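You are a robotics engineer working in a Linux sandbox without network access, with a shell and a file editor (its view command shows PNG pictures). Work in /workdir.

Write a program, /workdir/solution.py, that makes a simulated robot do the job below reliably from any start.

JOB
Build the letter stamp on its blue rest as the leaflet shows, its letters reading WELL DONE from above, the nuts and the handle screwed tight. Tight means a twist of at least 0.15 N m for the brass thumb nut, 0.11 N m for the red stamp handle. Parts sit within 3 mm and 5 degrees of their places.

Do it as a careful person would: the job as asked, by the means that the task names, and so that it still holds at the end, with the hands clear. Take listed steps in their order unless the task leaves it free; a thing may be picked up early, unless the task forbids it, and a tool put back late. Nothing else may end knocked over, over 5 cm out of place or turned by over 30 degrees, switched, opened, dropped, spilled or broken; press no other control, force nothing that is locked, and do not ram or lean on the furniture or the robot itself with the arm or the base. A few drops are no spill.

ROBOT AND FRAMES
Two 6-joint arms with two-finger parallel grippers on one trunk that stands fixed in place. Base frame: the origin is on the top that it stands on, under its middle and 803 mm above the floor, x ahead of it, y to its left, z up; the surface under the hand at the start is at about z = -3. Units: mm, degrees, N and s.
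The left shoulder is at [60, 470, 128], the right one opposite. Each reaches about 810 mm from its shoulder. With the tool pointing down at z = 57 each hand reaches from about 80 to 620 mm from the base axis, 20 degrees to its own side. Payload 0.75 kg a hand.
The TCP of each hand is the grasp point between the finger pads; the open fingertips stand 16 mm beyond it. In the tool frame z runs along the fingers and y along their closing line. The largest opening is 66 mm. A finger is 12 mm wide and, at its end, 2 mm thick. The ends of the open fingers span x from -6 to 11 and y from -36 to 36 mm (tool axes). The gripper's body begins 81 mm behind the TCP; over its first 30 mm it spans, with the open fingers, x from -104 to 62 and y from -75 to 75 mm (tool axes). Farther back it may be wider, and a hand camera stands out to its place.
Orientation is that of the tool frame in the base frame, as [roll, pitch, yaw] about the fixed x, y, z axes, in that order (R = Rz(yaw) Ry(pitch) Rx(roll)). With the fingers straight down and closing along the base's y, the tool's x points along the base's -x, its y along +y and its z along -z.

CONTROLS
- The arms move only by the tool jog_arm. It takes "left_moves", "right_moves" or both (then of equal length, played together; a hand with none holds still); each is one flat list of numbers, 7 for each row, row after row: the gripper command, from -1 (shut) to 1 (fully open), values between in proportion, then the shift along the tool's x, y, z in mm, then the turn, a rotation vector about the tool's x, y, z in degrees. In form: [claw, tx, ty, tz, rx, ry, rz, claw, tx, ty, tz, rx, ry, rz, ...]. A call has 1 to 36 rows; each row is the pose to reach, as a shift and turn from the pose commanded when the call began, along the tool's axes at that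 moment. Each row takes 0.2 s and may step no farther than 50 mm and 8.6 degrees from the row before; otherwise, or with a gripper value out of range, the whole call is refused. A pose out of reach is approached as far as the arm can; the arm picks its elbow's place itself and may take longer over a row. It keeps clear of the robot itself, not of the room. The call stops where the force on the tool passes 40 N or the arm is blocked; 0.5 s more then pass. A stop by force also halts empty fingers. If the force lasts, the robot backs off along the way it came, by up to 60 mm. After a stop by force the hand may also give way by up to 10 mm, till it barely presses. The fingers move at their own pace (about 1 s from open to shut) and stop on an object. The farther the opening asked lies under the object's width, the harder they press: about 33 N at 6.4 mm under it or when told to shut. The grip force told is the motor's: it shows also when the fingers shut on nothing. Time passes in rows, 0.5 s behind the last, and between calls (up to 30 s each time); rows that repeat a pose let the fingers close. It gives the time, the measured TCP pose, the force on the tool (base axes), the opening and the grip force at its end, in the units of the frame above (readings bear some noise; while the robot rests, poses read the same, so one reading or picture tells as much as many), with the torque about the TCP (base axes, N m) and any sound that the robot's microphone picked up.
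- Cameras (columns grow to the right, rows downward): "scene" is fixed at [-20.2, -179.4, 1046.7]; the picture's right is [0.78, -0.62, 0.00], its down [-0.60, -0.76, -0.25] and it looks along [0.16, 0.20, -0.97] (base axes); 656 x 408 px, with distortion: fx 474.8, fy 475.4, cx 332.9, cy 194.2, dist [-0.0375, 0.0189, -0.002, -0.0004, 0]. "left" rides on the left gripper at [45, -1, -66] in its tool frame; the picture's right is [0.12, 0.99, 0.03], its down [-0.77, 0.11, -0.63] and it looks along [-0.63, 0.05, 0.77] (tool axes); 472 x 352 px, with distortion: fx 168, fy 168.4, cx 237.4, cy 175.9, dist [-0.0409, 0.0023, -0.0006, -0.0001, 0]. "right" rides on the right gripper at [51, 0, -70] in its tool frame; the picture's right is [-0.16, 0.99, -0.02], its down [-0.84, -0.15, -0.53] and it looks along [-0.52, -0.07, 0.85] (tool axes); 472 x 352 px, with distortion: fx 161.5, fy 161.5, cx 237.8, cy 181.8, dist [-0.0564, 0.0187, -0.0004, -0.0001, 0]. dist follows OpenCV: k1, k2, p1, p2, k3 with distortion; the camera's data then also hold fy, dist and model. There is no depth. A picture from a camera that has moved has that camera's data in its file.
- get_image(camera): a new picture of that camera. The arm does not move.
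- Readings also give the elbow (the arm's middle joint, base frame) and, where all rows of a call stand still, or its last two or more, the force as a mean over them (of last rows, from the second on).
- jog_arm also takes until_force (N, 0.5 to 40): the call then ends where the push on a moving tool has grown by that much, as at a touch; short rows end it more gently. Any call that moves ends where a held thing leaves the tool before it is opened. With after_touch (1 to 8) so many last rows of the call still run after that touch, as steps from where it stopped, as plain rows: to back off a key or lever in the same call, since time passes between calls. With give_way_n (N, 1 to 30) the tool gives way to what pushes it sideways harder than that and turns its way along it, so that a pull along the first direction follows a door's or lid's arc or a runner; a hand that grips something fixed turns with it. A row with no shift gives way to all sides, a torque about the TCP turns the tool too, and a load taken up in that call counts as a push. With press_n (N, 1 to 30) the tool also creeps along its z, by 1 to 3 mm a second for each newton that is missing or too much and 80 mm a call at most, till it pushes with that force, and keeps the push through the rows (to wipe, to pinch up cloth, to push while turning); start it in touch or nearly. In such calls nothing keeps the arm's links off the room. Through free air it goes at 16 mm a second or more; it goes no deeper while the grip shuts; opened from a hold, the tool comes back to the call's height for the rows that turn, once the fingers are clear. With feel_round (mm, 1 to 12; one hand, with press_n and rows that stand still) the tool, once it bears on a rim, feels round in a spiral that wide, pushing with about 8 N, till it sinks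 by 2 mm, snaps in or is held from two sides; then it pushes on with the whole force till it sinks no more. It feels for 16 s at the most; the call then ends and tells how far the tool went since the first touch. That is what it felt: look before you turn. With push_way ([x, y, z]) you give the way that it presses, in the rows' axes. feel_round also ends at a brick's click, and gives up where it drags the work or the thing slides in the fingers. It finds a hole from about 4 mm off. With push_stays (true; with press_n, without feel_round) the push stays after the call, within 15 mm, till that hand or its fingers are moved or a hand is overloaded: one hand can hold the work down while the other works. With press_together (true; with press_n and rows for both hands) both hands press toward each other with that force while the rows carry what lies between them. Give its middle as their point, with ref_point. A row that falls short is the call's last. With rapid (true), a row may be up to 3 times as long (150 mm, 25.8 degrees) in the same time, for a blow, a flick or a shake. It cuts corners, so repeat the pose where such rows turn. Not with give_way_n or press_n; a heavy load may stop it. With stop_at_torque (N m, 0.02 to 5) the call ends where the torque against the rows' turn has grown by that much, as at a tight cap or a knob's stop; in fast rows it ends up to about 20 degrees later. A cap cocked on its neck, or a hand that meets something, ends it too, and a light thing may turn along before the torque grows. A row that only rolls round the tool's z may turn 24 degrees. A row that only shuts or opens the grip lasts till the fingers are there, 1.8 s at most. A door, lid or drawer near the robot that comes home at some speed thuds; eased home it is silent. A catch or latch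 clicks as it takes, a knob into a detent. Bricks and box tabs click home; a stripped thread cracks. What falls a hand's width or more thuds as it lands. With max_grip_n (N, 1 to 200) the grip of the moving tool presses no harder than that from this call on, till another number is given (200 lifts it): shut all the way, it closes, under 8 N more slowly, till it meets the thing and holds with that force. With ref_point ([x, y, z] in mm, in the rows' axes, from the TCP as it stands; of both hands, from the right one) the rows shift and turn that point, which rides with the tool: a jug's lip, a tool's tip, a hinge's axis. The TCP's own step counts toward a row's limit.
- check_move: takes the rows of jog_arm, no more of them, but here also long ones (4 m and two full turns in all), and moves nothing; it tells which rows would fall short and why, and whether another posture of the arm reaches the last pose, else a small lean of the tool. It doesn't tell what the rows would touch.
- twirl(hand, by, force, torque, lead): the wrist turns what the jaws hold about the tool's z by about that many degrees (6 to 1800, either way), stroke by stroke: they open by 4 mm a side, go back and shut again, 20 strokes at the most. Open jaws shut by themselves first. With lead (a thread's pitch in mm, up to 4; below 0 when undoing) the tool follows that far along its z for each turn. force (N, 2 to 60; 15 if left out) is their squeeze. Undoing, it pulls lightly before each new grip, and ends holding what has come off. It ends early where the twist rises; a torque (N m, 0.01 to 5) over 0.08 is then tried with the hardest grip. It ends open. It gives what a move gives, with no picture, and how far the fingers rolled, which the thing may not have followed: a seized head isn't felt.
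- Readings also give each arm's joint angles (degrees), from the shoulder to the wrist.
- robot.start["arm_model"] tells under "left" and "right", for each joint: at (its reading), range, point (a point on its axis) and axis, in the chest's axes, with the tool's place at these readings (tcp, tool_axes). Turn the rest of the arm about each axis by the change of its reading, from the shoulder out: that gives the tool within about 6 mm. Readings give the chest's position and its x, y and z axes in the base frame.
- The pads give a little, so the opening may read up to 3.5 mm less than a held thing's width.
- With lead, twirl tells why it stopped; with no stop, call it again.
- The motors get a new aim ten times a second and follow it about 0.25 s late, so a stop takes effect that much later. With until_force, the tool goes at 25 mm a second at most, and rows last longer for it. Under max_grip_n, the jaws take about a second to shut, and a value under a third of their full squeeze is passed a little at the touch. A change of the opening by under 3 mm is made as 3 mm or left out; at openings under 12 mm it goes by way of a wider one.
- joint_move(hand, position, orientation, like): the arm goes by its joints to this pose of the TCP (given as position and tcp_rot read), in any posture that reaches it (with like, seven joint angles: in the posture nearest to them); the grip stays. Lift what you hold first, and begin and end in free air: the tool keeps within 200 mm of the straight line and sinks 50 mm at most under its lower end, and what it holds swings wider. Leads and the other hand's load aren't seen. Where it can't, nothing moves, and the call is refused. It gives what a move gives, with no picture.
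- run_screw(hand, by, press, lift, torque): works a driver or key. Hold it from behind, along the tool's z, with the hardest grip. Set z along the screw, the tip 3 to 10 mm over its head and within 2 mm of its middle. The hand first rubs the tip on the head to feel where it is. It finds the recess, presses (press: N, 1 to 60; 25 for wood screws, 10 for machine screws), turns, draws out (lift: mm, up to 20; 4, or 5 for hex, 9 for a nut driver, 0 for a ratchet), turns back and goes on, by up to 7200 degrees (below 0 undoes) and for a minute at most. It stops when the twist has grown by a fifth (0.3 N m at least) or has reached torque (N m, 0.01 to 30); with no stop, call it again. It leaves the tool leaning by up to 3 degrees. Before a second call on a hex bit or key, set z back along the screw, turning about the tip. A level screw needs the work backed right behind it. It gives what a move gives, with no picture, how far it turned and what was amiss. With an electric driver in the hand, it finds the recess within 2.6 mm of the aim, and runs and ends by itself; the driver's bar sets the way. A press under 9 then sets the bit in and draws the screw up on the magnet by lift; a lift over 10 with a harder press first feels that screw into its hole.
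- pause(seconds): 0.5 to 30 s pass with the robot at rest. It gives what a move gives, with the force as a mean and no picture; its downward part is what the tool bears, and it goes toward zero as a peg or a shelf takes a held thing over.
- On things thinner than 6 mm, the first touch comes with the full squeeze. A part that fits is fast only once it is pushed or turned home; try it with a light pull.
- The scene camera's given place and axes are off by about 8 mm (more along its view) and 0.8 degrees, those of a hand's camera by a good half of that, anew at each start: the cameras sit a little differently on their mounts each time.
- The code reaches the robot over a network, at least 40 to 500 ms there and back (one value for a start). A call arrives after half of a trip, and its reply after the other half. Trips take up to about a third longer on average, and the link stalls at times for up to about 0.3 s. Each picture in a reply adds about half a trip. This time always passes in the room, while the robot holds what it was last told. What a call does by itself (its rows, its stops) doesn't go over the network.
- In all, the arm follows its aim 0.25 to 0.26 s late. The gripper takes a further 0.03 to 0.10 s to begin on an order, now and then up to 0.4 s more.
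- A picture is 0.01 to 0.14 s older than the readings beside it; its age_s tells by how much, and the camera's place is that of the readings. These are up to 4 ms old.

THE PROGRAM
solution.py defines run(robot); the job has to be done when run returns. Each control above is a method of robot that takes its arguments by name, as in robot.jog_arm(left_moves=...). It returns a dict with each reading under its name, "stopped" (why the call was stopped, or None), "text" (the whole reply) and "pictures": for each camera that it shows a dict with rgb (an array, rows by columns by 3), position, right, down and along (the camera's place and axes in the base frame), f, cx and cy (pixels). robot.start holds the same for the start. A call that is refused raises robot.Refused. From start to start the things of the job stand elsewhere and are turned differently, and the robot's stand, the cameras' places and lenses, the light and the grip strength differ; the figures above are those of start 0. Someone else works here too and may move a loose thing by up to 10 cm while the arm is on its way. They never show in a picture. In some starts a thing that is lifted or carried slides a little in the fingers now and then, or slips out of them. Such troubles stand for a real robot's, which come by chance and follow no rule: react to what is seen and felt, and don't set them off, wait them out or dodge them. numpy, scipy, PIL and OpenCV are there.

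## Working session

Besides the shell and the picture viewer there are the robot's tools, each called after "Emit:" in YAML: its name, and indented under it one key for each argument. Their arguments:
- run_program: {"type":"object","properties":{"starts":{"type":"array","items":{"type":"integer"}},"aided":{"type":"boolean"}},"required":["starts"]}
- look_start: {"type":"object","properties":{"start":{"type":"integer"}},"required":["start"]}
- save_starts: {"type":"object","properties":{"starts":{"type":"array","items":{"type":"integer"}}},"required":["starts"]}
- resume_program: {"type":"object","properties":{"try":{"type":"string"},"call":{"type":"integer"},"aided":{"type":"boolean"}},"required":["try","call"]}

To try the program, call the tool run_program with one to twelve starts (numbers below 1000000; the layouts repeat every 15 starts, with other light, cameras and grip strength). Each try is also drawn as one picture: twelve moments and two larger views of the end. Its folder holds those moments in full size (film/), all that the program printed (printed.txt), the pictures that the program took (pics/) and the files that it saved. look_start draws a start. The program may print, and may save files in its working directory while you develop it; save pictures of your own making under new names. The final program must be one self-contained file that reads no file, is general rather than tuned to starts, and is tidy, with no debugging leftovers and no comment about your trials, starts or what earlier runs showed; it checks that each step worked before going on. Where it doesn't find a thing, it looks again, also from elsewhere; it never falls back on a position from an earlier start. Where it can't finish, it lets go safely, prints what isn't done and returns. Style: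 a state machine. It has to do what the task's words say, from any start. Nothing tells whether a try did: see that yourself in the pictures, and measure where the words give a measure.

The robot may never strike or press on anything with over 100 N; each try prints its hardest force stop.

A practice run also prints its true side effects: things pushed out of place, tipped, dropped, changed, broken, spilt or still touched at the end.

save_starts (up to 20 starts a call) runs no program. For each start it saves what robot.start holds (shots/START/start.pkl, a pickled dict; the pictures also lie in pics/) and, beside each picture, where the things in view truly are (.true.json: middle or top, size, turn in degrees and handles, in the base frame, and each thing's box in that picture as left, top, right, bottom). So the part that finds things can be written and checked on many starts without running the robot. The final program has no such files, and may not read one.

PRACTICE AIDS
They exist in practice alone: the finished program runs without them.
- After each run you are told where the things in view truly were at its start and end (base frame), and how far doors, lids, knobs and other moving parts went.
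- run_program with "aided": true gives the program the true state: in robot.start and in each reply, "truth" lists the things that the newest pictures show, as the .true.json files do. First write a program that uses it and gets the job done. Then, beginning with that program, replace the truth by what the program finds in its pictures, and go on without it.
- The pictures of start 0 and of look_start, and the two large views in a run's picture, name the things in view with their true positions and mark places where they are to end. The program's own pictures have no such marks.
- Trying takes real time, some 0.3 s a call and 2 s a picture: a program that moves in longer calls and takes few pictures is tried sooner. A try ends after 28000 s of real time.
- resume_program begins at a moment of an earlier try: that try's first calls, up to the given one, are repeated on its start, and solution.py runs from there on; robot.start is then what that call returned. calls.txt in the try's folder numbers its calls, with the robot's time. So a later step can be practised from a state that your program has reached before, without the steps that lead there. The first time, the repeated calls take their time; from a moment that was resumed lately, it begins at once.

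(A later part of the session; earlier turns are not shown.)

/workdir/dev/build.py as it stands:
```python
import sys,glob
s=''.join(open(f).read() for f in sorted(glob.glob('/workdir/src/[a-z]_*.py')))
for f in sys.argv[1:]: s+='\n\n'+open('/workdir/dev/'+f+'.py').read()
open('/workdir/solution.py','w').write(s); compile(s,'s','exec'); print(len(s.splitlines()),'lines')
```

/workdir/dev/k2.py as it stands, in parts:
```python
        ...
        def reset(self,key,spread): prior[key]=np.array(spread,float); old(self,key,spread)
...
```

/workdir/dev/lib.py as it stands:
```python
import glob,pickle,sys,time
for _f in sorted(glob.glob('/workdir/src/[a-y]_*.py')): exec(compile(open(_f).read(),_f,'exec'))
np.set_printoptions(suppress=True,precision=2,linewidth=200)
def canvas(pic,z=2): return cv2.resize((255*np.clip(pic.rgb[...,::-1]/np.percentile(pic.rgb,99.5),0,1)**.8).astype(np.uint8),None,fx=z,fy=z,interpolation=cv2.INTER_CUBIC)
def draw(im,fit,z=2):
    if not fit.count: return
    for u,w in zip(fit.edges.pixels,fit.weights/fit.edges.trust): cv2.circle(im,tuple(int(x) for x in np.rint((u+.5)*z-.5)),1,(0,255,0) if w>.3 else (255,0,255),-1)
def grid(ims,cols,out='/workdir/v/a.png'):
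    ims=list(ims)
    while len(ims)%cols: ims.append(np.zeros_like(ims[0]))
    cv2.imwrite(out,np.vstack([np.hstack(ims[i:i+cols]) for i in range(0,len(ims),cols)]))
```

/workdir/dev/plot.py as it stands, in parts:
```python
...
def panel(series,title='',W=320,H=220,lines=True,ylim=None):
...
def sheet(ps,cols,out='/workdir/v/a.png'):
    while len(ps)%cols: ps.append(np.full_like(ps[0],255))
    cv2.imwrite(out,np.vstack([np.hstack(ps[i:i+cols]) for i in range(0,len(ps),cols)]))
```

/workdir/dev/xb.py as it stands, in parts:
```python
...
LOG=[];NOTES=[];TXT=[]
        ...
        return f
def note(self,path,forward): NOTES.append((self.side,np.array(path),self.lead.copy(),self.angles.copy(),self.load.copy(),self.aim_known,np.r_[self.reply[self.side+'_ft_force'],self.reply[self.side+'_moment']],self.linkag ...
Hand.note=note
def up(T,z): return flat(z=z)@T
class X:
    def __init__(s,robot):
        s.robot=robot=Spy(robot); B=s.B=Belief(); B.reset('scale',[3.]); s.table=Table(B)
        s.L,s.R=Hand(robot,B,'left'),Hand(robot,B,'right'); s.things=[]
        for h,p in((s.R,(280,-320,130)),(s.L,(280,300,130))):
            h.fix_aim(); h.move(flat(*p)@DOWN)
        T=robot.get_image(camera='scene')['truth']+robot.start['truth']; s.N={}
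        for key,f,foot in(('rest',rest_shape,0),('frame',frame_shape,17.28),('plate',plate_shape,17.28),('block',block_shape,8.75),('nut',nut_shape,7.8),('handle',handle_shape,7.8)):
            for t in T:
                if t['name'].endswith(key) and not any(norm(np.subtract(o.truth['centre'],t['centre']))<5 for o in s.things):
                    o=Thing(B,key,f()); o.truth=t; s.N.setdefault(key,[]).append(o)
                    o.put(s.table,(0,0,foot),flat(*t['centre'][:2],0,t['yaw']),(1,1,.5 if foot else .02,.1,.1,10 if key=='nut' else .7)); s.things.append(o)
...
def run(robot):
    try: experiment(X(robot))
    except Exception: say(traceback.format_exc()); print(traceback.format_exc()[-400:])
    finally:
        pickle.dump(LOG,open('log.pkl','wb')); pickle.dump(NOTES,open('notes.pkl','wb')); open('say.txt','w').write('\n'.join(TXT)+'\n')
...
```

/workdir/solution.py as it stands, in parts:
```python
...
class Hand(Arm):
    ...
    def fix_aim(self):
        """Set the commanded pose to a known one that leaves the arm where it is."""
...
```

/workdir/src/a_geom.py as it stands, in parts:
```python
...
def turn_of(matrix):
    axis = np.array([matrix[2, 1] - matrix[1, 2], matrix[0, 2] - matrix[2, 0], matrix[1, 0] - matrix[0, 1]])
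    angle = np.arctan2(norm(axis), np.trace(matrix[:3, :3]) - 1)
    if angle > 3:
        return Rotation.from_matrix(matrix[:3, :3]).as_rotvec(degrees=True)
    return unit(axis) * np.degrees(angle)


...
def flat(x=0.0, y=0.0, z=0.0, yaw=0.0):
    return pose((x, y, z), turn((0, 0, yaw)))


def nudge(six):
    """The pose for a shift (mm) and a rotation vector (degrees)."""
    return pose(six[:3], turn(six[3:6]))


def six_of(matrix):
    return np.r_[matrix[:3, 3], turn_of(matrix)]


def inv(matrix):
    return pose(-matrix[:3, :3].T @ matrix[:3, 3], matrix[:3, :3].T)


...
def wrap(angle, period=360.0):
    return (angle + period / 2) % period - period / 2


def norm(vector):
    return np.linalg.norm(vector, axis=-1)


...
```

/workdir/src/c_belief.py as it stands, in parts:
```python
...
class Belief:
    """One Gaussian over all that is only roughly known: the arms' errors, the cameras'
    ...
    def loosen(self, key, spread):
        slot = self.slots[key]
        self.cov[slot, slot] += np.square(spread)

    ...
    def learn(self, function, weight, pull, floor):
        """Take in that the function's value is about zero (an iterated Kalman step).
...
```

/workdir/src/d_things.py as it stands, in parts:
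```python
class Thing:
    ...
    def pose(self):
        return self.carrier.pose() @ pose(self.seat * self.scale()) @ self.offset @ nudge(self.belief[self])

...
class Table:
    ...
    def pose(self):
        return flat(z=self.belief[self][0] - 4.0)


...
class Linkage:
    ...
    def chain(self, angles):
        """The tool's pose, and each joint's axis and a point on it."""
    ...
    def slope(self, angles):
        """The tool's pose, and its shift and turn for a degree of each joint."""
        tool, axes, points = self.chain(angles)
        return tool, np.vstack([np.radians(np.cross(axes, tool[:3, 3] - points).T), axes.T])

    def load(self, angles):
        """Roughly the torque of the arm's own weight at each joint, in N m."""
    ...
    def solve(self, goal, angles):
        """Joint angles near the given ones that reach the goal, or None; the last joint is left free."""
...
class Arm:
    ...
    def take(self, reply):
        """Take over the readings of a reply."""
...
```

```bash
cd /workdir && cut -c1-200 runs/010_start1/say.txt
```

```text
  go 6 err [ 3.48  1.09 -1.8   0.3   0.1  -0.2 ] F [-1.7, -4.0, -1.6] w 65.9
look 7  fi:60/0.87/1.9 re:425/0.63/2.0
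  go 8 err [-0.31 -0.61 -2.02  0.11 -0.33  0.16] F [2.2, 5.5, 0.6] w 65.9
look 9  fi:60/0.86/0.3 re:348/0.68/0.9
  go 10 err [-1.54  0.15  0.22 -0.11  0.11  0.03] F [0.7, 2.2, -1.1] w 65.9
look 11  fi:60/0.93/0.3 fr:354/0.89/2.2
  go 12 err [ 0.27 -2.26 -0.47  0.19 -0.03  0.09] F [0.2, -1.0, 2.3] w 65.9
look 13  fi:60/0.83/0.3 fr:351/0.88/1.5
  go 14 err [-1.   -0.42 -0.7   0.1  -0.05 -0.05] F [0.5, -0.1, 1.3] w 65.9
look 15  fi:60/0.76/0.4 fr:358/0.80/1.9
  go 16 err [ 0.25 -1.49 -1.37 -0.05 -0.1   0.13] F [-0.3, -0.1, 1.9] w 65.9
look 17  fi:60/0.65/0.6 fr:355/0.74/0.6
grab frame w 55.8 27.4 scale 1.0029685173350602
  in hand [  0.49   1.41 -17.96   0.05  -0.11   0.05]
look 19  fi:60/0.61/0.4 fr:340/0.74/2.0
  go 20 err [ 1.36  1.26 -0.52 -0.06  0.11 -0.14] F [0.3, 0.8, -3.0] w 55.8
look 21  fi:60/0.81/0.4 fr:343/0.69/1.1
  in hand [  0.64   0.02 -17.74  -0.08  -0.04   0.03]
  go 22 err [ 2.75 -0.1   0.65 -0.15  0.01  0.16] F [-1.4, -4.2, -1.3] w 55.8
look 23  fi:60/0.79/0.4 fr:348/0.20/5.8 re:15/0.88/0.7
  rel [-2.76 -0.05 44.49  0.15  0.01 -0.16]
  go 24 err [ 2.21  1.81  3.4  -0.02 -0.01 -0.13] F [0.3, 0.2, 0.6] w 55.8
look 25  fi:60/0.77/0.3 fr:336/0.18/3.0 re:92/0.85/1.2
  rel [-2.21  1.93 16.46  0.05 -0.09  0.23]
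  go 26 err [ 0.23 -0.53  2.12 -0.06  0.31 -0.14] F [-3.2, -3.5, -0.7] w 55.8
look 27  fi:60/0.72/0.5 fr:337/0.16/4.5 re:138/0.67/1.7
  rel [-0.69 -0.66  8.01  0.18  0.26  0.15]
  go 28 err [ 0.59 -0.27  1.53  0.12 -0.05 -0.18] F [1.9, 5.9, -3.0] w 55.8
look 29  fi:60/0.76/0.4 fr:338/0.17/4.1 re:160/0.74/1.4
  rel [-0.57 -0.32  7.47 -0.01 -0.06  0.17]
  go 30 err [-0.07 -0.25 -6.54  0.3  -0.47 -0.12] F [-1.7, -5.2, 17.0] w 55.8
look 31  fi:60/0.72/0.5 fr:354/0.76/13.5 re:179/0.66/2.6
  rel [ 0.25 -0.14  4.63 -0.34 -0.48  0.11]
  go 33 err [-0.06  1.09 -0.83 -0.01 -0.12 -0.19] F [1.1, 0.4, -1.7] w 65.8
look 34  fi:60/0.85/0.4 fr:359/0.88/0.8 re:281/0.69/2.6
  rel [-0.32 -0.17  0.1   0.13  0.14  0.1 ]
  go 35 err [ 1.96  0.23 -1.24  0.28  0.19 -0.11] F [3.2, 2.1, -0.1] w 65.8
  go 36 err [ 2.84 -1.39  0.78 -0.    0.18  0.01] F [-1.9, 5.5, -0.6] w 65.9
look 37  fi:60/0.96/2.2 re:381/0.71/1.3 fr:323/0.90/3.7
  go 38 err [ 0.16 -0.32 -2.55 -0.14 -0.31  0.16] F [2.2, -6.8, 0.0] w 65.9
look 39  fi:60/0.96/0.4 fr:353/0.93/1.3 re:270/0.71/3.7
BLOCK 0
  go 40 err [ 2.24  0.2   0.15 -0.06  0.09  0.13] F [0.5, -2.9, 0.7] w 33.0
look 41  fi:60/0.93/0.8 bl:43/0.70/0.7 bl:49/0.73/0.5 bl:0/0.00/0.0 bl:74/0.66/0.5 bl:80/0.69/1.5 bl:93/0.61/1.6 bl:66/0.70/1.2 bl:28/0.73/0.7
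  go 42 err [ 0.87  0.88 -0.09  0.01  0.03  0.42] F [0.1, 0.1, 1.6] w 33.0
look 43  fi:60/0.92/0.6 bl:65/0.67/1.8 bl:71/0.68/1.8 bl:0/0.00/0.0 bl:88/0.69/1.5 bl:90/0.67/1.5 bl:73/0.58/2.2 bl:74/0.58/2.7 bl:29/0.59/1.1
  go 44 err [ 1.26  0.03 -0.24  0.05 -0.12  0.37] F [-0.1, -0.1, 1.1] w 33.0
look 45  fi:60/0.95/0.6 bl:64/0.65/3.0 bl:66/0.56/1.8 bl:0/0.00/0.0 bl:90/0.65/1.0 bl:91/0.70/1.5 bl:50/0.55/1.6 bl:65/0.47/2.2 bl:24/0.61/1.3
  go 46 err [ 1.31 -0.65  0.23 -0.21 -0.05  0.48] F [0.7, -0.2, 2.6] w 33.0
look 47  fi:60/0.85/0.5 bl:66/0.53/1.6
grab block w 16.3 27.0 scale 1.0012549735651366
  in hand [  -1.6     1.32  -31.3    -0.05    0.02 -179.7 ]
look 49  fi:60/0.82/0.8 bl:49/0.62/2.1
  go 50 err [-1.4  -0.85  0.01 -0.19 -0.06  0.4 ] F [-0.2, -0.9, -2.4] w 16.3
look 51  fi:60/0.84/0.8 bl:41/0.71/1.0
  in hand [  -0.74    0.47  -31.43    2.26    3.23 -179.31]
  go 52 err [-0.17  0.71  2.31  0.2   0.31 -0.12] F [-1.7, 5.9, -1.0] w 16.3
look 53  fi:60/0.73/0.9 bl:41/0.73/0.9 fr:246/0.88/1.5
  rel [-0.   -0.27 42.92  0.11 -0.41  0.36]
  go 54 err [-2.2   0.66  3.92  0.1  -0.   -0.23] F [0.4, -1.5, 1.1] w 16.3
look 55  fi:60/0.68/0.8 bl:42/0.65/0.7 fr:247/0.87/1.5
  rel [-2.05 -0.36 11.19  0.1   0.04  0.23]
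  go 56 err [-1.29  1.37 -1.73 -0.41 -0.16  0.15] F [1.3, -5.4, 0.1] w 16.3
look 57  fi:60/0.65/0.8 bl:42/0.58/0.7 fr:222/0.87/1.9
  rel [-1.6  -1.68  6.76 -0.52  0.25 -0.11]
  go 58 err [-2.53 -0.08  0.63  0.08 -0.12 -0.02] F [0.6, -0.9, 2.0] w 16.3
look 59  fi:60/0.66/0.9 bl:42/0.72/0.8 fr:249/0.85/1.4
  rel [-2.46  0.13  1.46  0.1   0.12  0.  ]
  go 60 err [-0.5   0.7  -2.72  0.19 -0.13 -0.02] F [3.0, -6.1, -0.1] w 16.3
look 61  fi:60/0.64/0.9 bl:39/0.74/1.5 fr:222/0.83/1.3
  rel [-0.64  0.03 -1.14  0.78  0.32 -0.01]
   # 62 jog_arm {'the left tool went since the first touch': [-1.3, 5.2, 0.0]}
103.5
look 63  fi:60/0.69/0.8 bl:25/0.82/0.9 fr:220/0.84/3.5
  rel [ -0.27  -0.1  -13.34  -0.54   1.71   1.16]
  go 65 err [ 1.46 -0.12  0.91 -0.36 -0.24 -0.77] F [0.0, 0.2, -1.7] w 22.4
look 66  fi:60/0.79/0.6 fr:256/0.90/2.5 bl:48/0.88/1.2
  rel [  0.09   0.21 -13.8   -0.27  -0.1    0.94]
BLOCK 1
  go 68 err [ 0.52 -2.4   2.52 -0.17  0.22  0.34] F [0.2, -3.2, -0.4] w 33.4
look 69  fi:60/0.89/0.3 bl:42/0.60/1.8 bl:64/0.74/3.3 bl:48/0.53/2.2 bl:45/0.65/3.0 bl:47/0.51/1.3 bl:52/0.48/2.0 bl:0/0.00/0.0
  go 70 err [-0.31 -2.29  2.42 -0.02 -0.12 -0.07] F [1.4, 0.5, 1.7] w 33.4
look 71  fi:60/0.89/0.6 bl:65/0.44/1.8 bl:89/0.62/1.7 bl:46/0.51/2.3 bl:39/0.39/2.5 bl:23/0.29/0.5 bl:55/0.36/1.7 bl:0/0.00/0.0
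  go 72 err [-1.44 -0.89  0.76  0.02 -0.2  -0.08] F [0.1, -1.6, 1.5] w 33.4
look 73  fi:60/0.92/0.4 bl:65/0.44/1.5 bl:90/0.61/2.5 bl:50/0.51/3.0 bl:15/0.24/0.1 bl:0/0.00/0.0 bl:58/0.38/2.2 bl:0/0.00/0.0
  go 74 err [-0.2  -0.59 -0.49  0.05 -0.37  0.05] F [-0.1, -0.5, 0.7] w 33.4
look 75  fi:60/0.89/0.4 bl:66/0.40/1.6
grab block w 16.3 27.2 scale 1.0005270114088083
  in hand [ -2.17   0.14 -30.97   0.12  -0.11 179.87]
look 77  fi:60/0.85/0.8 bl:56/0.57/4.2
  go 78 err [-0.12 -1.74  0.46  0.   -0.07 -0.43] F [0.5, -1.2, -1.9] w 16.3
look 79  fi:60/0.87/0.6 bl:57/0.64/3.6
  in hand [  -4.6     0.02  -30.87    5.07   -1.66 -176.67]
  go 80 err [ 3.12  1.36  3.02 -0.08  0.3  -0.19] F [-2.7, 5.1, -1.2] w 16.3
look 81  fi:60/0.78/0.6 bl:56/0.72/2.1 fr:210/0.89/0.9
  rel [ 3.59 -1.4  42.2  -0.16 -0.55 -0.08]
  go 82 err [-0.67 -2.43  2.89 -0.03  0.18 -0.09] F [0.6, -0.5, 0.8] w 16.3
look 83  fi:60/0.77/0.6 bl:56/0.70/2.1 fr:237/0.87/3.1
  rel [ 0.36  2.19 12.    0.03 -0.27  0.02]
  go 84 err [ 0.5   0.03  3.28  0.03  0.27 -0.17] F [0.3, -0.5, 2.3] w 16.3
look 85  fi:60/0.74/0.7 bl:56/0.66/1.5 fr:232/0.86/1.3
  rel [ 0.9   0.12  1.85  0.08 -0.41  0.07]
  go 86 err [ 0.86  1.66 -1.89 -0.09 -0.41  0.01] F [1.4, -7.0, -0.7] w 16.3
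look 87  fi:60/0.71/0.7 bl:56/0.75/0.8 fr:225/0.88/1.3
  rel [ 0.45 -1.63  3.9  -0.04  0.36 -0.06]
  go 88 err [-0.2  -0.11 -1.65 -0.16 -0.35 -0.08] F [-0.9, 0.3, 5.0] w 16.3
look 89  fi:60/0.74/0.7 bl:47/0.75/2.3 fr:232/0.85/1.2
  rel [-0.28  0.02 -2.53 -0.02 -1.01 -0.04]
  go 90 err [ 0.11 -0.53 -3.11  0.04 -0.69  0.2 ] F [1.6, -7.4, 0.1] w 16.3
look 91  fi:60/0.74/0.7 bl:34/0.83/1.5 fr:218/0.83/1.6
  rel [ -0.12  -0.22 -10.8   -0.27   0.86  -0.6 ]
  go 93 err [ 0.23  1.97 -3.51 -0.25 -0.43  0.09] F [0.3, -3.1, -2.2] w 22.2
look 94  fi:60/0.85/1.2 fr:268/0.88/1.8 bl:50/0.81/1.0
  rel [ -0.19   0.14 -14.13  -0.02  -0.27  -1.39]
BLOCK 2
  go 95 err [ 4.07 -1.13 -1.87  0.25 -0.05  0.11] F [0.4, -1.8, -0.3] w 33.3
look 96  fi:60/0.90/0.8 bl:42/0.70/3.3 bl:42/0.48/2.2 bl:56/0.51/1.2 bl:37/0.53/3.2 bl:24/0.26/1.5 bl:65/0.36/2.8
  go 97 err [ 1.71 -1.09  1.32 -0.2   0.14 -0.12] F [0.2, 0.2, 1.6] w 33.3
look 98  fi:60/0.90/0.6 bl:65/0.57/3.4 bl:56/0.43/1.5 bl:56/0.34/2.1 bl:32/0.51/1.9 bl:23/0.38/1.4 bl:55/0.64/5.0
  go 99 err [ 1.09 -1.16  1.63  0.02 -0.2  -0.03] F [-0.7, 0.5, 0.9] w 33.3
look 100  fi:60/0.94/0.4 bl:65/0.61/2.8 bl:55/0.40/2.3 bl:54/0.30/2.2 bl:28/0.29/0.8 bl:20/0.26/2.3 bl:61/0.55/0.9
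  go 101 err [ 1.38 -0.49  1.88  0.04  0.13 -0.24] F [0.1, 0.9, 0.1] w 33.3
look 102  fi:60/0.93/0.6 bl:66/0.56/2.3
grab block w 16.3 27.0 scale 1.0035423246934256
  in hand [ -1.23   0.23 -29.95  -0.26  -0.09 179.81]
look 104  fi:60/0.78/0.7 bl:43/0.59/2.5
  go 105 err [-1.04 -1.52 -0.83 -0.05  0.25  0.48] F [0.2, -0.2, -2.4] w 16.3
look 106  fi:60/0.74/0.6 bl:42/0.68/4.3
  in hand [ -1.42  -1.02 -29.76   0.1    3.29 179.44]
  go 107 err [ 2.6   1.88  3.65  0.13  0.35 -0.28] F [-2.0, 6.0, -0.9] w 16.3
look 108  fi:60/0.78/0.8 bl:42/0.63/1.5 fr:223/0.92/1.4
  rel [ 2.98 -2.09 41.45  0.16 -0.13  0.44]
  go 109 err [ 2.16 -1.37  3.15  0.03  0.23 -0.1 ] F [0.0, -0.1, 1.3] w 16.3
look 110  fi:60/0.70/0.8 bl:42/0.74/2.5 fr:195/0.86/2.4
  rel [ 2.52  1.16 11.51 -0.24 -0.13  0.31]
  go 111 err [ 1.09  1.59 -0.14 -0.06 -0.18  0.15] F [-0.8, 3.3, 0.3] w 16.3
look 112  fi:60/0.71/0.5 bl:42/0.70/0.8 fr:158/0.85/1.3
  rel [ 0.93 -1.62  5.18 -0.03  0.24 -0.09]
  go 113 err [ 0.2   0.99  1.04 -0.04 -0.13 -0.02] F [-1.5, 3.8, -0.1] w 16.3
look 114  fi:60/0.68/0.9 bl:42/0.63/1.2 fr:159/0.85/5.0
  rel [ 0.21 -0.52  1.02  0.16  0.01 -0.09]
  go 115 err [ 0.03 -0.75  2.12  0.04  0.09  0.16] F [0.3, -0.5, 1.9] w 16.3
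look 116  fi:60/0.68/0.7 bl:34/0.70/2.6 fr:158/0.83/1.4
  rel [ 0.92  0.3  -6.17 -0.24  0.88 -0.34]
  go 117 err [-0.17 -0.38 -1.89 -0.17 -0.17  0.24] F [-0.9, 6.3, 2.9] w 16.3
look 118  fi:60/0.68/0.7 bl:22/0.81/0.7 fr:153/0.81/1.3
  rel [  0.49   0.55 -12.1   -0.2   -0.11  -0.25]
  go 120 err [-0.87 -1.27 -4.46 -0.09 -0.51  0.19] F [0.9, -0.2, -2.4] w 22.2
look 121  fi:60/0.81/0.8 fr:241/0.86/1.4 bl:50/0.78/1.9
  rel [ -0.04   0.45 -13.89  -0.25  -0.67  -0.33]
```

```bash
cd /workdir && ls runs/010_start1/pics | grep png | tr '\n' ' '; head -30 runs/010_start1/calls.txt | cut -c1-100; cat > dev/l1.py <<'E'
exec(open('/workdir/dev/lib.py').read()); exec(open('/workdir/dev/plot.py').read())
ps=[]
for d in sys.argv[1:]:
  N=pickle.load(open(d+'/notes.pkl','rb'))
  for h in('left','right'):
    M=[n for n in N if n[0]==h and n[5]]
    lag=np.array([n[1][-1]+n[2]-n[3] for n in M]); mv=np.array([n[3]-n[1][0] for n in M]); last=np.array([n[1][-1]-n[1][-2] for n in M]); load=np.array([n[4] for n in M])
    tq=np.array([n[7][:3].T@n[6][:3]*.0573+n[7][3:].T@n[6][3:] for n in M])
    for j in range(6):
        ok=(abs(mv[:,j])>.3)
        ps.append(panel([(load[k,1],lag[k,j]) for k in(ok&(last[:,j]>0),ok&(last[:,j]<0),~ok)],f'{h} J{j} lag vs load',lines=False,W=260,H=200))
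    for j in range(6): ps.append(panel([(lag[:,j],tq[:,j])],f'{h} J{j} tq vs lag',lines=False,W=260,H=200))
sheet(ps,6)
E
python dev/l1.py runs/010_start1
```

```text
000_left.png 000_right.png 000_scene.png 006_scene.png 008_right.png 011_right.png 013_right.png 016_right.png 018_right.png 020_right.png 023_right.png 025_right.png 028_right.png 030_right.png 032_right.png 035_right.png 037_right.png 041_right.png 045_left.png 047_left.png 050_left.png 053_left.png 055_left.png 057_left.png 060_left.png 062_left.png 065_left.png 067_left.png 069_left.png 072_left.png 074_left.png 077_left.png 080_left.png 084_left.png 086_left.png 088_left.png 091_left.png 093_left.png 095_left.png 098_left.png 100_left.png 102_left.png 104_left.png 107_left.png 109_left.png 112_left.png 115_left.png 117_left.png 119_left.png 121_left.png 124_left.png 126_left.png 128_left.png 130_left.png 133_left.png 135_left.png 137_left.png 139_left.png 143_left.png 1 0.9 s joint_move
2 4.1 s jog_arm
3 5.1 s joint_move
4 7.5 s jog_arm
5 7.9 s get_image
6 11.2 s jog_arm
7 11.4 s get_image
8 15.8 s jog_arm
9 16.2 s get_image
10 19.2 s jog_arm
11 19.5 s get_image
12 21.2 s jog_arm
13 21.5 s get_image
14 22.9 s jog_arm
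15 23.2 s get_image
16 25.1 s jog_arm
17 25.4 s get_image
18 28.2 s jog_arm
19 28.6 s get_image
20 30.3 s jog_arm
21 30.6 s get_image
22 33.6 s jog_arm
23 33.9 s get_image
24 35.3 s jog_arm
25 35.6 s get_image
26 37.1 s jog_arm
27 37.4 s get_image
28 38.8 s jog_arm
29 39.1 s get_image
30 41.2 s jog_arm
```

View /workdir/v/a.png

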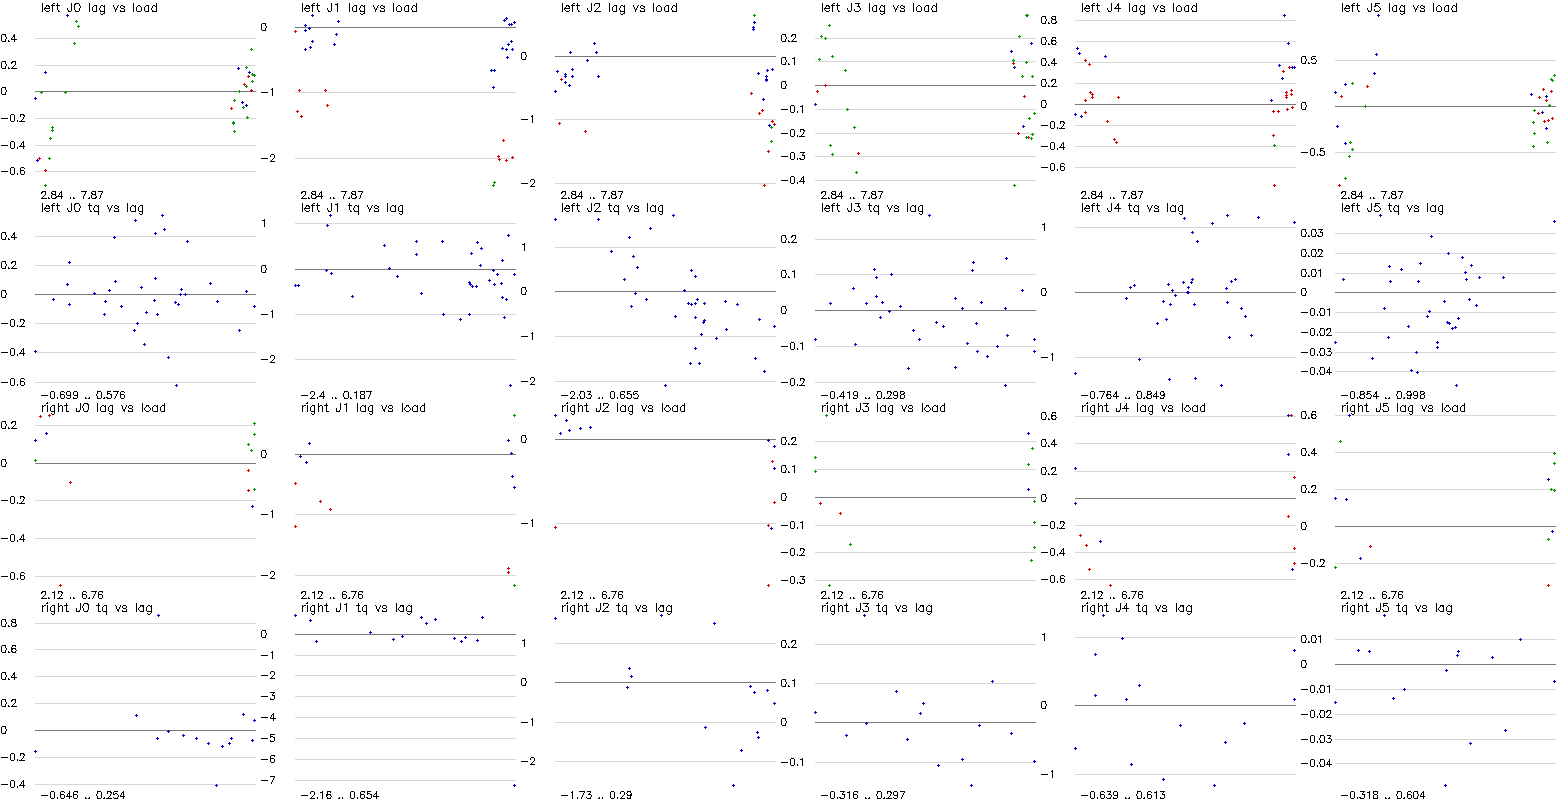

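```bash
cd /workdir && cat > dev/l2.py <<'E'
exec(open('/workdir/dev/lib.py').read())
d=sys.argv[1]; N=pickle.load(open(d+'/notes.pkl','rb')); L=pickle.load(open(d+'/log.pkl','rb'))
for n,k,r in L:
    if n=='joint_move': print(np.array(k['position']),np.array(k['orientation']),r[k['hand']+'_position'],r[k['hand']+'_tcp_rot'])
for n in N:
    lag=n[1][-1]+n[2]-n[3]; print(n[0][0],len(n[1]),'lag',lag,'mv',(n[3]-n[1][0]).round(1),'last',(n[1][-1]-n[1][-2]).round(1))
E
python dev/l2.py runs/010_start1 | head -36; ls runs/008_start3 runs/007_start3; head -c 600 runs/008_start3/printed.txt
```

```text
[287.06 -29.15 220.32] [ 179.2     0.29 -179.7 ] [286.7, -28.9, 207.4] [-179.1, -0.7, -179.7]
[352.6  415.34 268.93] [ 179.81    0.56 -179.8 ] [352.9, 415.4, 263.3] [179.6, -0.5, -179.8]
[237.57   5.62 102.93] [178.4    1.29  82.39] [236.6, 8.0, 90.1] [179.2, -0.2, 82.4]
r 12 lag [-0.1  -0.91  0.14 -0.17 -0.64 -0.11] mv [-28.5 -44.9  74.7  -0.3 -30.8 -28.3] last [-4.4 -2.7  4.  -0.  -1.4 -4.3]
l 8 lag [ 0.14  0.03 -0.41  0.2   0.03  0.24] mv [ 27.   -1.   27.2   0.3 -26.7  26.7] last [ 4.   1.4  2.5  0.  -3.9  4. ]
r 11 lag [-0.23 -0.37 -0.27  0.18 -0.53 -0.03] mv [ 35.6  39.5 -46.7   0.1   7.4  41.4] last [ 2.   5.  -7.4  0.   2.4  2.6]
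r 16 lag [-0.15 -1.88 -0.02  0.23 -0.14 -0.32] mv [ -0.9  -0.6   2.9   2.3  -1.3 -89.4] last [-0.1 -0.   0.2  0.2 -0.1 -6. ]
r 10 lag [ 0.12 -1.19  0.29  0.09  0.22  0.15] mv [ 14.9 -44.9  55.5   0.1 -10.3  -2.2] last [ 3.1 -5.3  4.5  0.   0.7  1.3]
r 3 lag [ 0.25 -0.03  0.07 -0.02 -0.27  0.46] mv [-0.8  3.9  5.5 -0.6 -9.5  0.3] last [-0.2  2.2  2.7 -0.2 -4.9  0.3]
r 2 lag [ 0.16 -0.12  0.22  0.3  -0.35  0.15] mv [ 0.4  2.9  1.7 -0.  -4.6  0.4] last [ 0.4  2.8  2.   0.1 -4.7  0.4]
r 4 lag [ 0.25  0.18  0.1  -0.32 -0.52  0.6 ] mv [-0.5  1.8  1.2  0.1 -2.9 -0.3] last [-0.   0.7  0.4 -0.  -1.1  0. ]
r 3 lag [ 0.01 -0.48 -1.05  0.14 -0.04 -0.22] mv [ 0.3 -7.5 -5.1  0.2 12.7 -0.1] last [ 0.1 -3.3 -2.8  0.1  6.1 -0.1]
r 10 lag [-0.04  0.24 -1.73  0.03  0.61  0.25] mv [-14.6  44.7 -55.6   0.6  10.7   1.6] last [-0.8  5.2 -8.3  0.   3.   1.1]
r 2 lag [ 0.07  0.02 -1.06 -0.23  0.61  0.2 ] mv [ 0.3  2.   2.4 -0.1 -4.4  0.1] last [ 0.1  2.2  1.4 -0.2 -3.6  0.1]
r 2 lag [-0.14 -0.54 -0.75 -0.18 -0.37  0.4 ] mv [-0.2  1.4 -0.6 -0.1 -0.4 -0.1] last [-0.1  1.  -0.4 -0.1 -0.5  0.1]
r 2 lag [ 0.21 -2.16 -0.34 -0.09  0.15  0.34] mv [ 0.1 -0.2  0.5 -0.2 -0.6  0.2] last [ 0.1 -0.2  0.1 -0.1 -0.2  0.3]
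r 5 lag [ 0.15  0.65 -0.09 -0.01 -0.48  0.2 ] mv [ 0.1  0.1  0.5 -0.2 -1.   0.2] last [ 0.   0.2  0.1 -0.  -0.3  0.1]
r 3 lag [ 0.1  -1.96 -1.03  0.12  0.32 -0.07] mv [ 0.2 -4.5 -4.8  0.1  9.3 -0.2] last [ 0.  -2.  -2.8  0.   4.8 -0. ]
r 16 lag [-0.65 -0.79  0.13 -0.06 -0.32 -0.17] mv [-28.9 -40.9  45.6   0.3  -4.6  55.3] last [-3.3 -2.2  1.6 -0.   0.7  2.4]
l 13 lag [-0.08 -0.32 -0.86  0.04  0.24 -0.06] mv [ 33.9  48.2 -63.2   0.2  15.   28.2] last [ 1.5  5.7 -9.5  0.   3.8  1. ]
l 17 lag [ 0.18 -1.97 -0.27 -0.2  -0.07 -0.07] mv [  1.   -1.3   2.9  -1.8  -2.  -91.7] last [ 0.1 -0.1  0.2 -0.1 -0.1 -5.7]
l 14 lag [ 0.58 -1.19 -0.06 -0.1  -0.16  0.22] mv [ 12.2 -41.   58.   -0.1 -16.6 -63.9] last [ 1.6 -2.9  3.1  0.  -0.2 -4.3]
l 3 lag [ 0.36 -0.26  0.2  -0.17 -0.33  0.36] mv [ 0.1  3.9  4.3 -0.  -8.3 -0.6] last [ 0.1  2.   2.1  0.  -4.2  0. ]
l 2 lag [ 0.53 -0.12  0.05 -0.37 -0.36  0.56] mv [-0.   1.6  1.8  0.1 -3.6 -0.8] last [ 0.3  1.6  1.8 -0.1 -3.7  0. ]
l 4 lag [ 0.49  0.08 -0.31 -0.29  0.07  1.  ] mv [ 0.1  1.4  1.5 -0.4 -3.1  0.5] last [ 0.1  0.5  0.4 -0.2 -0.9  0.4]
l 4 lag [-0.   -0.97 -1.18  0.06  0.46  0.01] mv [ 0.2 -7.  -5.4  0.2 12.2 -0.3] last [-0.  -2.  -2.1  0.   4.1 -0. ]
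l 14 lag [-0.12 -0.66 -0.58  0.14  0.04  0.14] mv [-16.4  39.5 -56.9   1.6  20.7  60.3] last [-0.8  3.7 -6.4  0.1  2.9  5.1]
l 2 lag [-0.23 -0.92  0.46  0.11 -0.06 -0.44] mv [ 0.   1.6  3.4  0.2 -5.4 -0.3] last [ 0.   0.9  3.9  0.1 -5.2 -0.5]
l 2 lag [-0.24 -2.4   0.42  0.09 -0.29 -0.17] mv [ 0.  -0.   0.9 -0.4 -1.2 -0.3] last [-0.  -0.1  1.4 -0.1 -1.3 -0.2]
l 2 lag [-0.3  -0.66  0.65  0.08 -0.39 -0.3 ] mv [ 0.   0.7 -0.1  0.5 -0.2  0. ] last [-0.1  0.2  0.6  0.4 -0.3 -0.1]
l 4 lag [-0.06 -2.36  0.53 -0.42 -0.76 -0.04] mv [-0.2 -0.1  0.7  0.1 -0.5 -0.2] last [-0.  -0.   0.4 -0.  -0.4 -0. ]
l 3 lag [-0.25 -1.76 -1.94  0.07  1.16 -0.67] mv [ 0.  -3.6 -3.6 -0.3  6.8  1. ] last [-0.  -1.4 -2.6 -0.   4.   0.1]
l 10 lag [-0.51 -1.29 -0.24 -0.02  0.53 -0.21] mv [ 16.1 -42.8  54.8  -1.4 -11.8  26. ] last [ 2.9 -4.7  4.3 -0.1  0.4  4. ]
l 3 lag [-0.7  -0.35 -0.29  0.2   0.42 -0.78] mv [-0.1  4.3  4.4  0.1 -8.9  0.2] last [-0.3  2.2  1.9  0.  -4.2 -0.2]
l 2 lag [-0.35 -0.32  0.06 -0.25  0.11 -0.39] mv [-0.2  2.2  1.2 -0.1 -3.5 -0.1] last [-0.3  2.   1.3 -0.1 -3.1 -0.3]
l 4 lag [-0.27  0.19 -0.2  -0.29  0.06  0.25] mv [-0.   1.5  1.2 -0.1 -2.7  0.1] last [-0.   0.6  0.3 -0.1 -0.8  0.1]
runs/007_start3:
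calls.txt
film
film.png
out.pkl
pics
printed.txt
solution.py

runs/008_start3:
calls.txt
film
film.png
out.pkl
pics
printed.txt
solution.py
2.2 [196.9, 5.0, 83.2] [-179.5, -1.4, 90.1] []
4.2 [200.2, -270.8, 107.1] [-179.6, -0.8, -150.3] []
```

```bash
cd /workdir && sed -n '/^def run/,$p' runs/007_start3/solution.py; sed -n '/^def run/,$p' runs/008_start3/solution.py;  sed -n '/^def run/,$p' runs/006_start3/solution.py
```

```text
def run(robot):
    g=Rig(robot)
    np.set_printoptions(suppress=True,precision=2)
    H=('left','right')
    K={h:Kin(robot.start['arm_model'][h],np.array([0,0,128.])) for h in H}
    out=[]
    try:
        r=g.call('check_move',left_moves=[1,0,0,1,0,0,0]); print(r['text'])
        r=g.call('check_move',left_moves=[1,-900,0,0,0,0,0]); print(r['text'])
        Q={}
        for h,p,y in(('left',[200,0,90],-90),('right',[200,-270,110],30)):
            R=down(y); e=Rot.from_matrix(R).as_euler('xyz',degrees=True)
            r=g.call('joint_move',hand=h,position=p,orientation=list(map(float,e))); print(r['clock'],r[h+'_position'],r[h+'_tcp_rot'],[k for k in r if k not in robot.start])
            g.cmd[h]=(np.array(p,float),R); Q[h]=K[h].ik(*g.cmd[h],np.array(r[h+'_joint angles'])[K[h].idx])
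        def go(ds):
            k={}
            for h in H:
                p0,R0=g.cmd[h]; rows=[]
                for d in ds:
                    p,R=K[h].fk(Q[h]+d); rows+=[1,*(R0.T@(p-p0)),*rv(R0.T@R)]
                k[h+'_moves']=list(map(float,rows)); g.cmd[h]=(p,R)
            r=g.call('jog_arm',**k)
            out.append((ds[-1]+np.zeros(6),[K[h].ik(*g.pose(h),Q[h])-Q[h] for h in H],[np.array(r[h+'_joint angles'])[K[h].idx]-Q[h] for h in H],[K[h].fk(Q[h],True)[2].T@np.r_[np.array(r[h+'_ft_force'])*.18/np.pi,r[h+'_moment']] for h in H]))
        for d in [0]*10: go([d])
        e=np.eye(6)
        for d in np.r_[np.arange(0,24),np.arange(24,-1,-1)]*.04: go([d*e[4]])
        for d in np.r_[np.arange(0,24)]*.08: go([d*e[1]])
        A=np.array([.45,1.2,.7,.45,.5,.4])
        for d in (0,0,0,.1,.2,.3,.2,.1,0,0): go([d+a*A*(-1)**i for i,a in enumerate(.92**np.arange(20))]+[d])
    finally:
        pickle.dump(out,open('out.pkl','wb'))
def run(robot):
    g=Rig(robot)
    np.set_printoptions(suppress=True,precision=2)
    H=('left','right')
    K={h:Kin(robot.start['arm_model'][h],np.array([0,0,128.])) for h in H}
    out=[]
    try:
        r=g.call('check_move',left_moves=[1,0,0,1,0,0,0])
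        r=g.call('check_move',left_moves=[1,-900,0,0,0,0,0])
        Q={}
        for h,p,y in(('left',[200,0,90],-90),('right',[200,-270,110],30)):
            R=down(y); e=Rot.from_matrix(R).as_euler('xyz',degrees=True)
            r=g.call('joint_move',hand=h,position=p,orientation=list(map(float,e))); print(r['clock'],r[h+'_position'],r[h+'_tcp_rot'],[k for k in r if k not in robot.start])
            g.cmd[h]=(np.array(p,float),R); Q[h]=K[h].ik(*g.cmd[h],np.array(r[h+'_joint angles'])[K[h].idx])
        def go(ds):
            k={}
            for h in H:
                p0,R0=g.cmd[h]; rows=[]
                for d in ds:
                    p,R=K[h].fk(Q[h]+d); rows+=[1,*(R0.T@(p-p0)),*rv(R0.T@R)]
                k[h+'_moves']=list(map(float,rows)); g.cmd[h]=(p,R)
            r=g.call('jog_arm',**k)
            out.append((ds[-1]+np.zeros(6),[K[h].ik(*g.pose(h),Q[h])-Q[h] for h in H],[np.array(r[h+'_joint angles'])[K[h].idx]-Q[h] for h in H],[K[h].fk(Q[h],True)[2].T@np.r_[np.array(r[h+'_ft_force'])*.18/np.pi,r[h+'_moment']] for h in H]))
        C={h:g.cmd[h] for h in H}
        def cart(ds):
            k={}
            for h in H:
                p0,R0=g.cmd[h]; rows=[]
                for d in ds:
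                    p=C[h][0]+d[:3]; R=RV(d[3:])@C[h][1]; rows+=[1,*(R0.T@(p-p0)),*rv(R0.T@R)]
                k[h+'_moves']=list(map(float,rows)); g.cmd[h]=(p,R)
            r0=g.call('jog_arm',**k); r=g.call('pause',seconds=3)
            out.append((ds,[K[h].ik(*g.cmd[h],Q[h])-Q[h] for h in H],[K[h].ik(*g.pose(h),Q[h])-Q[h] for h in H],[np.array(r[h+'_joint angles'])[K[h].idx]-Q[h] for h in H],[np.r_[r[h+'_ft_force'],r[h+'_moment']] for h in H],[K[h].fk(Q[h],True)[2] for h in H],[np.array(r[h+'_position'])-r0[h+'_position'] for h in H]))
        e=np.eye(6)
        for i in range(5): cart([e[0]*0])
        for d in np.r_[np.arange(1,12),np.arange(12,-1,-1)]*.25: cart([e[1]*d])
        for d in np.r_[np.arange(1,12),np.arange(12,-1,-1)]*.1: cart([e[5]*d])
        for d in (0,.25,.5,.75,1,1.25,1.5,1.25,1,.75,.5,.25,0): cart([e[1]*d+e[2]*3,e[1]*d])
        for d in (0,.25,.5,.75,1,1.25,1.5,1.25,1,.75,.5,.25,0): cart([e[1]*d+e[5]*2,e[1]*d])
    finally:
        pickle.dump(out,open('out.pkl','wb'))
def run(robot):
    g=Rig(robot)
    np.set_printoptions(suppress=True,precision=2)
    H=('left','right')
    K={h:Kin(robot.start['arm_model'][h],np.array([0,0,128.])) for h in H}
    out=[]
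    try:
        r=g.call('check_move',left_moves=[1,0,0,1,0,0,0]); print(r['text'])
        r=g.call('check_move',left_moves=[1,-900,0,0,0,0,0]); print(r['text'])
        Q={}
        for h,p,y in(('left',[200,0,90],-90),('right',[200,-270,110],30)):
            R=down(y); e=Rot.from_matrix(R).as_euler('xyz',degrees=True)
            r=g.call('joint_move',hand=h,position=p,orientation=list(map(float,e))); print(r['clock'],r[h+'_position'],r[h+'_tcp_rot'],[k for k in r if k not in robot.start])
            g.cmd[h]=(np.array(p,float),R); Q[h]=K[h].ik(*g.cmd[h],np.array(r[h+'_joint angles'])[K[h].idx])
        def go(ds):
            k={}
            for h in H:
                p0,R0=g.cmd[h]; rows=[]
                for d in ds:
                    p,R=K[h].fk(Q[h]+d); rows+=[1,*(R0.T@(p-p0)),*rv(R0.T@R)]
                k[h+'_moves']=list(map(float,rows)); g.cmd[h]=(p,R)
            r=g.call('jog_arm',**k)
            out.append((ds[-1]+np.zeros(6),[K[h].ik(*g.pose(h),Q[h])-Q[h] for h in H],[np.array(r[h+'_joint angles'])[K[h].idx]-Q[h] for h in H],[K[h].fk(Q[h],True)[2].T@np.r_[np.array(r[h+'_ft_force'])*.18/np.pi,r[h+'_moment']] for h in H]))
        for d in np.r_[np.arange(0,20),np.arange(20,-24,-1),np.arange(-24,1)]*.08: go([d])
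        for d in (3,0,-3,0,1.5,0,-1.5,0): go(list(np.linspace(out[-1][0][0],d,6)[1:]))
        for d in (0,.1,.2,.3,.2,.1,0): go([d+a*(-1)**i for i,a in enumerate(1.6*.88**np.arange(20))]+[d])
    finally:
        pickle.dump(out,open('out.pkl','wb'))
```

```bash
cd /workdir && cat > src/f_hand.py <<'E'


# ------------------------------------------------------------------ moving

DOWN = pose(rotation=np.diag([-1.0, 1, -1]))
TIP = 16.0
WIDEST = 66.0


class Trouble(Exception):
    """A step did not go as it should."""


class Hand(Arm):
    """Moves an arm to true poses, leading each joint by as much as it trails its command.

    How far the joints trail, and where exactly the command stands, is learnt from each move.
    """

    def __init__(self, robot, belief, side):
        super().__init__(belief, side, robot.start)
        self.robot, self.reply, self.claw = robot, robot.start, 1.0
        self.drive = Belief()
        self.drive.reset("friction", (0.06, 0.15, 0.12, 0.06, 0.08, 0.06, 0.1))
        self.drive.reset("droop", (0.001, 0.15, 0.1, 0.001, 0.03, 0.001, 0.1))
        self.lose_aim()

    def call(self, name, **arguments):
        self.reply = getattr(self.robot, name)(**arguments)
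        self.take(self.reply)
        return self.reply

    def lose_aim(self):
        """After a call that sets the command by itself, it is known only roughly."""
        self.aim, self.ways = self.read, np.zeros(6)
        self.drive.reset("aim", (4, 4, 6, 1, 1, 1))

    def trail(self, angles, ways):
        """By how much the joints trail their commands when they move these ways."""
        reach = (abs(self.linkage.load(angles)[1]) - 5) / 2.5 * np.eye(6)[1]
        friction = self.drive["friction"] + (0.2, 0.68, 0.46, 0.2, 0.25, 0.2, 0.22)
        droop = self.drive["droop"] + (0, -0.8, -0.46, 0, 0, 0, -0.3)
        return droop[:6] + droop[6] * reach + ways * (friction[:6] + friction[6] * reach)

    def learn_trail(self, moved):
        to_joints = np.linalg.inv(self.linkage.slope(self.angles)[1])

        def miss():
            aim = self.aim @ nudge(self.drive["aim"])
            ahead = np.r_[aim[:3, 3] - self.read[:3, 3], turn_of(aim @ inv(self.read))]
            return to_joints @ ahead - self.trail(self.angles, self.ways * moved)

        scatter = to_joints * (0.45, 0.45, 0.45, 0.17, 0.17, 0.17)
        floor = np.where(moved, 0.06, (0.25, 0.9, 0.5, 0.25, 0.3, 0.25))
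        self.drive.loosen("aim", (0.1, 0.1, 0.1, 0.02, 0.02, 0.02))
        self.drive.learn(miss, np.linalg.inv(scatter @ scatter.T), np.zeros(6), floor)
        self.aim = self.aim @ nudge(self.drive["aim"])
        self.drive.mean[self.drive.slots["aim"]] = 0

    def angles_for(self, goal, angles=None):
        """The readings at which the tool truly is at the goal, or None if it is out of reach."""
        angles = self.angles if angles is None else angles
        for _ in range(3):
            angles = self.linkage.solve(goal @ inv(self.pose(angles)) @ self.linkage.chain(angles)[0], angles)
            if angles is None:
                return None
        return np.r_[angles[:5], wrap(angles[5])]

    def jog(self, aims, **options):
        """Command a run of poses, one a row; tells whether all of them were run."""
        while aims:
            rows = [np.r_[self.claw, six_of(inv(self.aim) @ aim)] for aim in aims[:36]]
            rows = list(itertools.takewhile(lambda row: norm(row[4:]) < 150, rows))
            reply = self.call("jog_arm", **{self.side + "_moves": np.ravel(rows).round(4).tolist()}, **options)
            self.aim, aims = aims[len(rows) - 1], aims[len(rows):]
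            if reply["stopped"] or any("out of reach" in key for key in reply):
                self.lose_aim()
                return False
        return True

    def line(self, start, goal, step):
        """Joint angles along a straight, eased line to the goal, up to so many mm a row."""
        end = self.angles_for(goal, start)
        if end is None:
            raise Trouble("a place is out of the %s hand's reach" % self.side)
        first, last = (self.linkage.chain(angles)[0] for angles in (start, end))
        length = norm(last[:3, 3] - first[:3, 3])
        swing = max(norm(turn_of(inv(first) @ last)), norm(self.linkage.slope(start)[1][3:] @ (end - start)))
        count = int(max(1.6 * length / step, swing / 4.2, 2 + np.sqrt(length) / 1.2)) + 1
        path = [start]
        for share in (1 - np.cos(np.pi * np.arange(1, count + 1) / count)) / 2:
            between = self.linkage.chain(start + share * (end - start))[0]
            between[:3, 3] = first[:3, 3] + share * (last[:3, 3] - first[:3, 3])
            path.append(self.linkage.solve(between, path[-1]))
            if path[-1] is None:
                raise Trouble("the way is out of the %s hand's reach" % self.side)
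        return path[1:]

    def move(self, *goals, step=35.0, free=True, **options):
        """Go through the goals; free tells that the hand touches nothing at the end."""
        path = [self.angles]
        for goal in goals:
            path += self.line(path[-1], goal, step)
        aims, anchor, turned_at = [], self.angles, self.angles
        self.ways = self.ways * 0.5
        for angles in path[1:]:
            ways = np.where(abs(angles - anchor) > 0.03, np.sign(angles - anchor), self.ways)
            turned_at = np.where(ways != self.ways, anchor, turned_at)
            anchor, self.ways = np.where(abs(angles - anchor) > 0.03, angles, anchor), ways
            aims.append(self.linkage.chain(angles + self.trail(angles, ways))[0])
        if not self.jog(aims + aims[-1:], **options):
            raise Trouble("the %s hand was stopped on its way" % self.side)
        moved = (self.angles - turned_at) * self.ways > 0.3
        self.note(path, moved, free)
        if free:
            self.learn_trail(moved)

    def note(self, path, moved, free):
        pass

    def open_to(self, width, **options):
        rows = 2 + int(abs(width - self.opening) / 12)
        self.claw = float(np.clip(2 * width / WIDEST - 1, -1, 1))
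        self.jog([self.aim] * rows, **options)
E
python - <<'E'
s=open('/workdir/dev/xb.py').read()
a=s.index('def note(');b=s.index('Hand.note')
s=s[:a]+"def note(self,path,moved,free): NOTES.append(dict(h=self.side,path=np.array(path),ways=self.ways.copy(),moved=moved,free=free,q=self.angles.copy(),load=self.load.copy(),aim=self.aim.copy(),read=self.read.copy(),want=self.linkage.chain(path[-1])[0],trail=self.trail(path[-1],self.ways),drive=self.drive.mean.copy(),call=len(LOG)-1))\n"+s[b:]
s=s.replace("h.fix_aim(); ","")
open('/workdir/dev/xb.py','w').write(s)
E
cat > dev/x2.py <<'E'
def experiment(x):
    rng=np.random.default_rng(0); h=x.L
    for i in range(7):
        for c in((90,200),(190,0)):
            p=c+rng.uniform(-30,30,2); y=rng.choice([0,-90])
            for z in(100,60,45,30,80):
                h.move(flat(*(p+rng.normal(size=2)*.3),z,y)@DOWN)
E
python dev/build.py xb x2
cat > dev/l2.py <<'E'
exec(open('/workdir/dev/lib.py').read())
for d in sys.argv[1:]:
    N=pickle.load(open(d+'/notes.pkl','rb'))[2:]
    E=np.array([np.r_[n['read'][:3,3]-n['want'][:3,3],turn_of(n['read']@inv(n['want']))] for n in N]); Q=np.array([n['q']-n['path'][-1] for n in N])
    print(d,N[-1]['drive'][:14]); print('first',E[:4,:3].ravel())
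    for k in range(10): print(k,E[10+k::10].mean(0)[:3],E[10+k::10].std(0),'|',Q[10+k::10].mean(0),Q[10+k::10].std(0))
E
```

```text
839 lines
```

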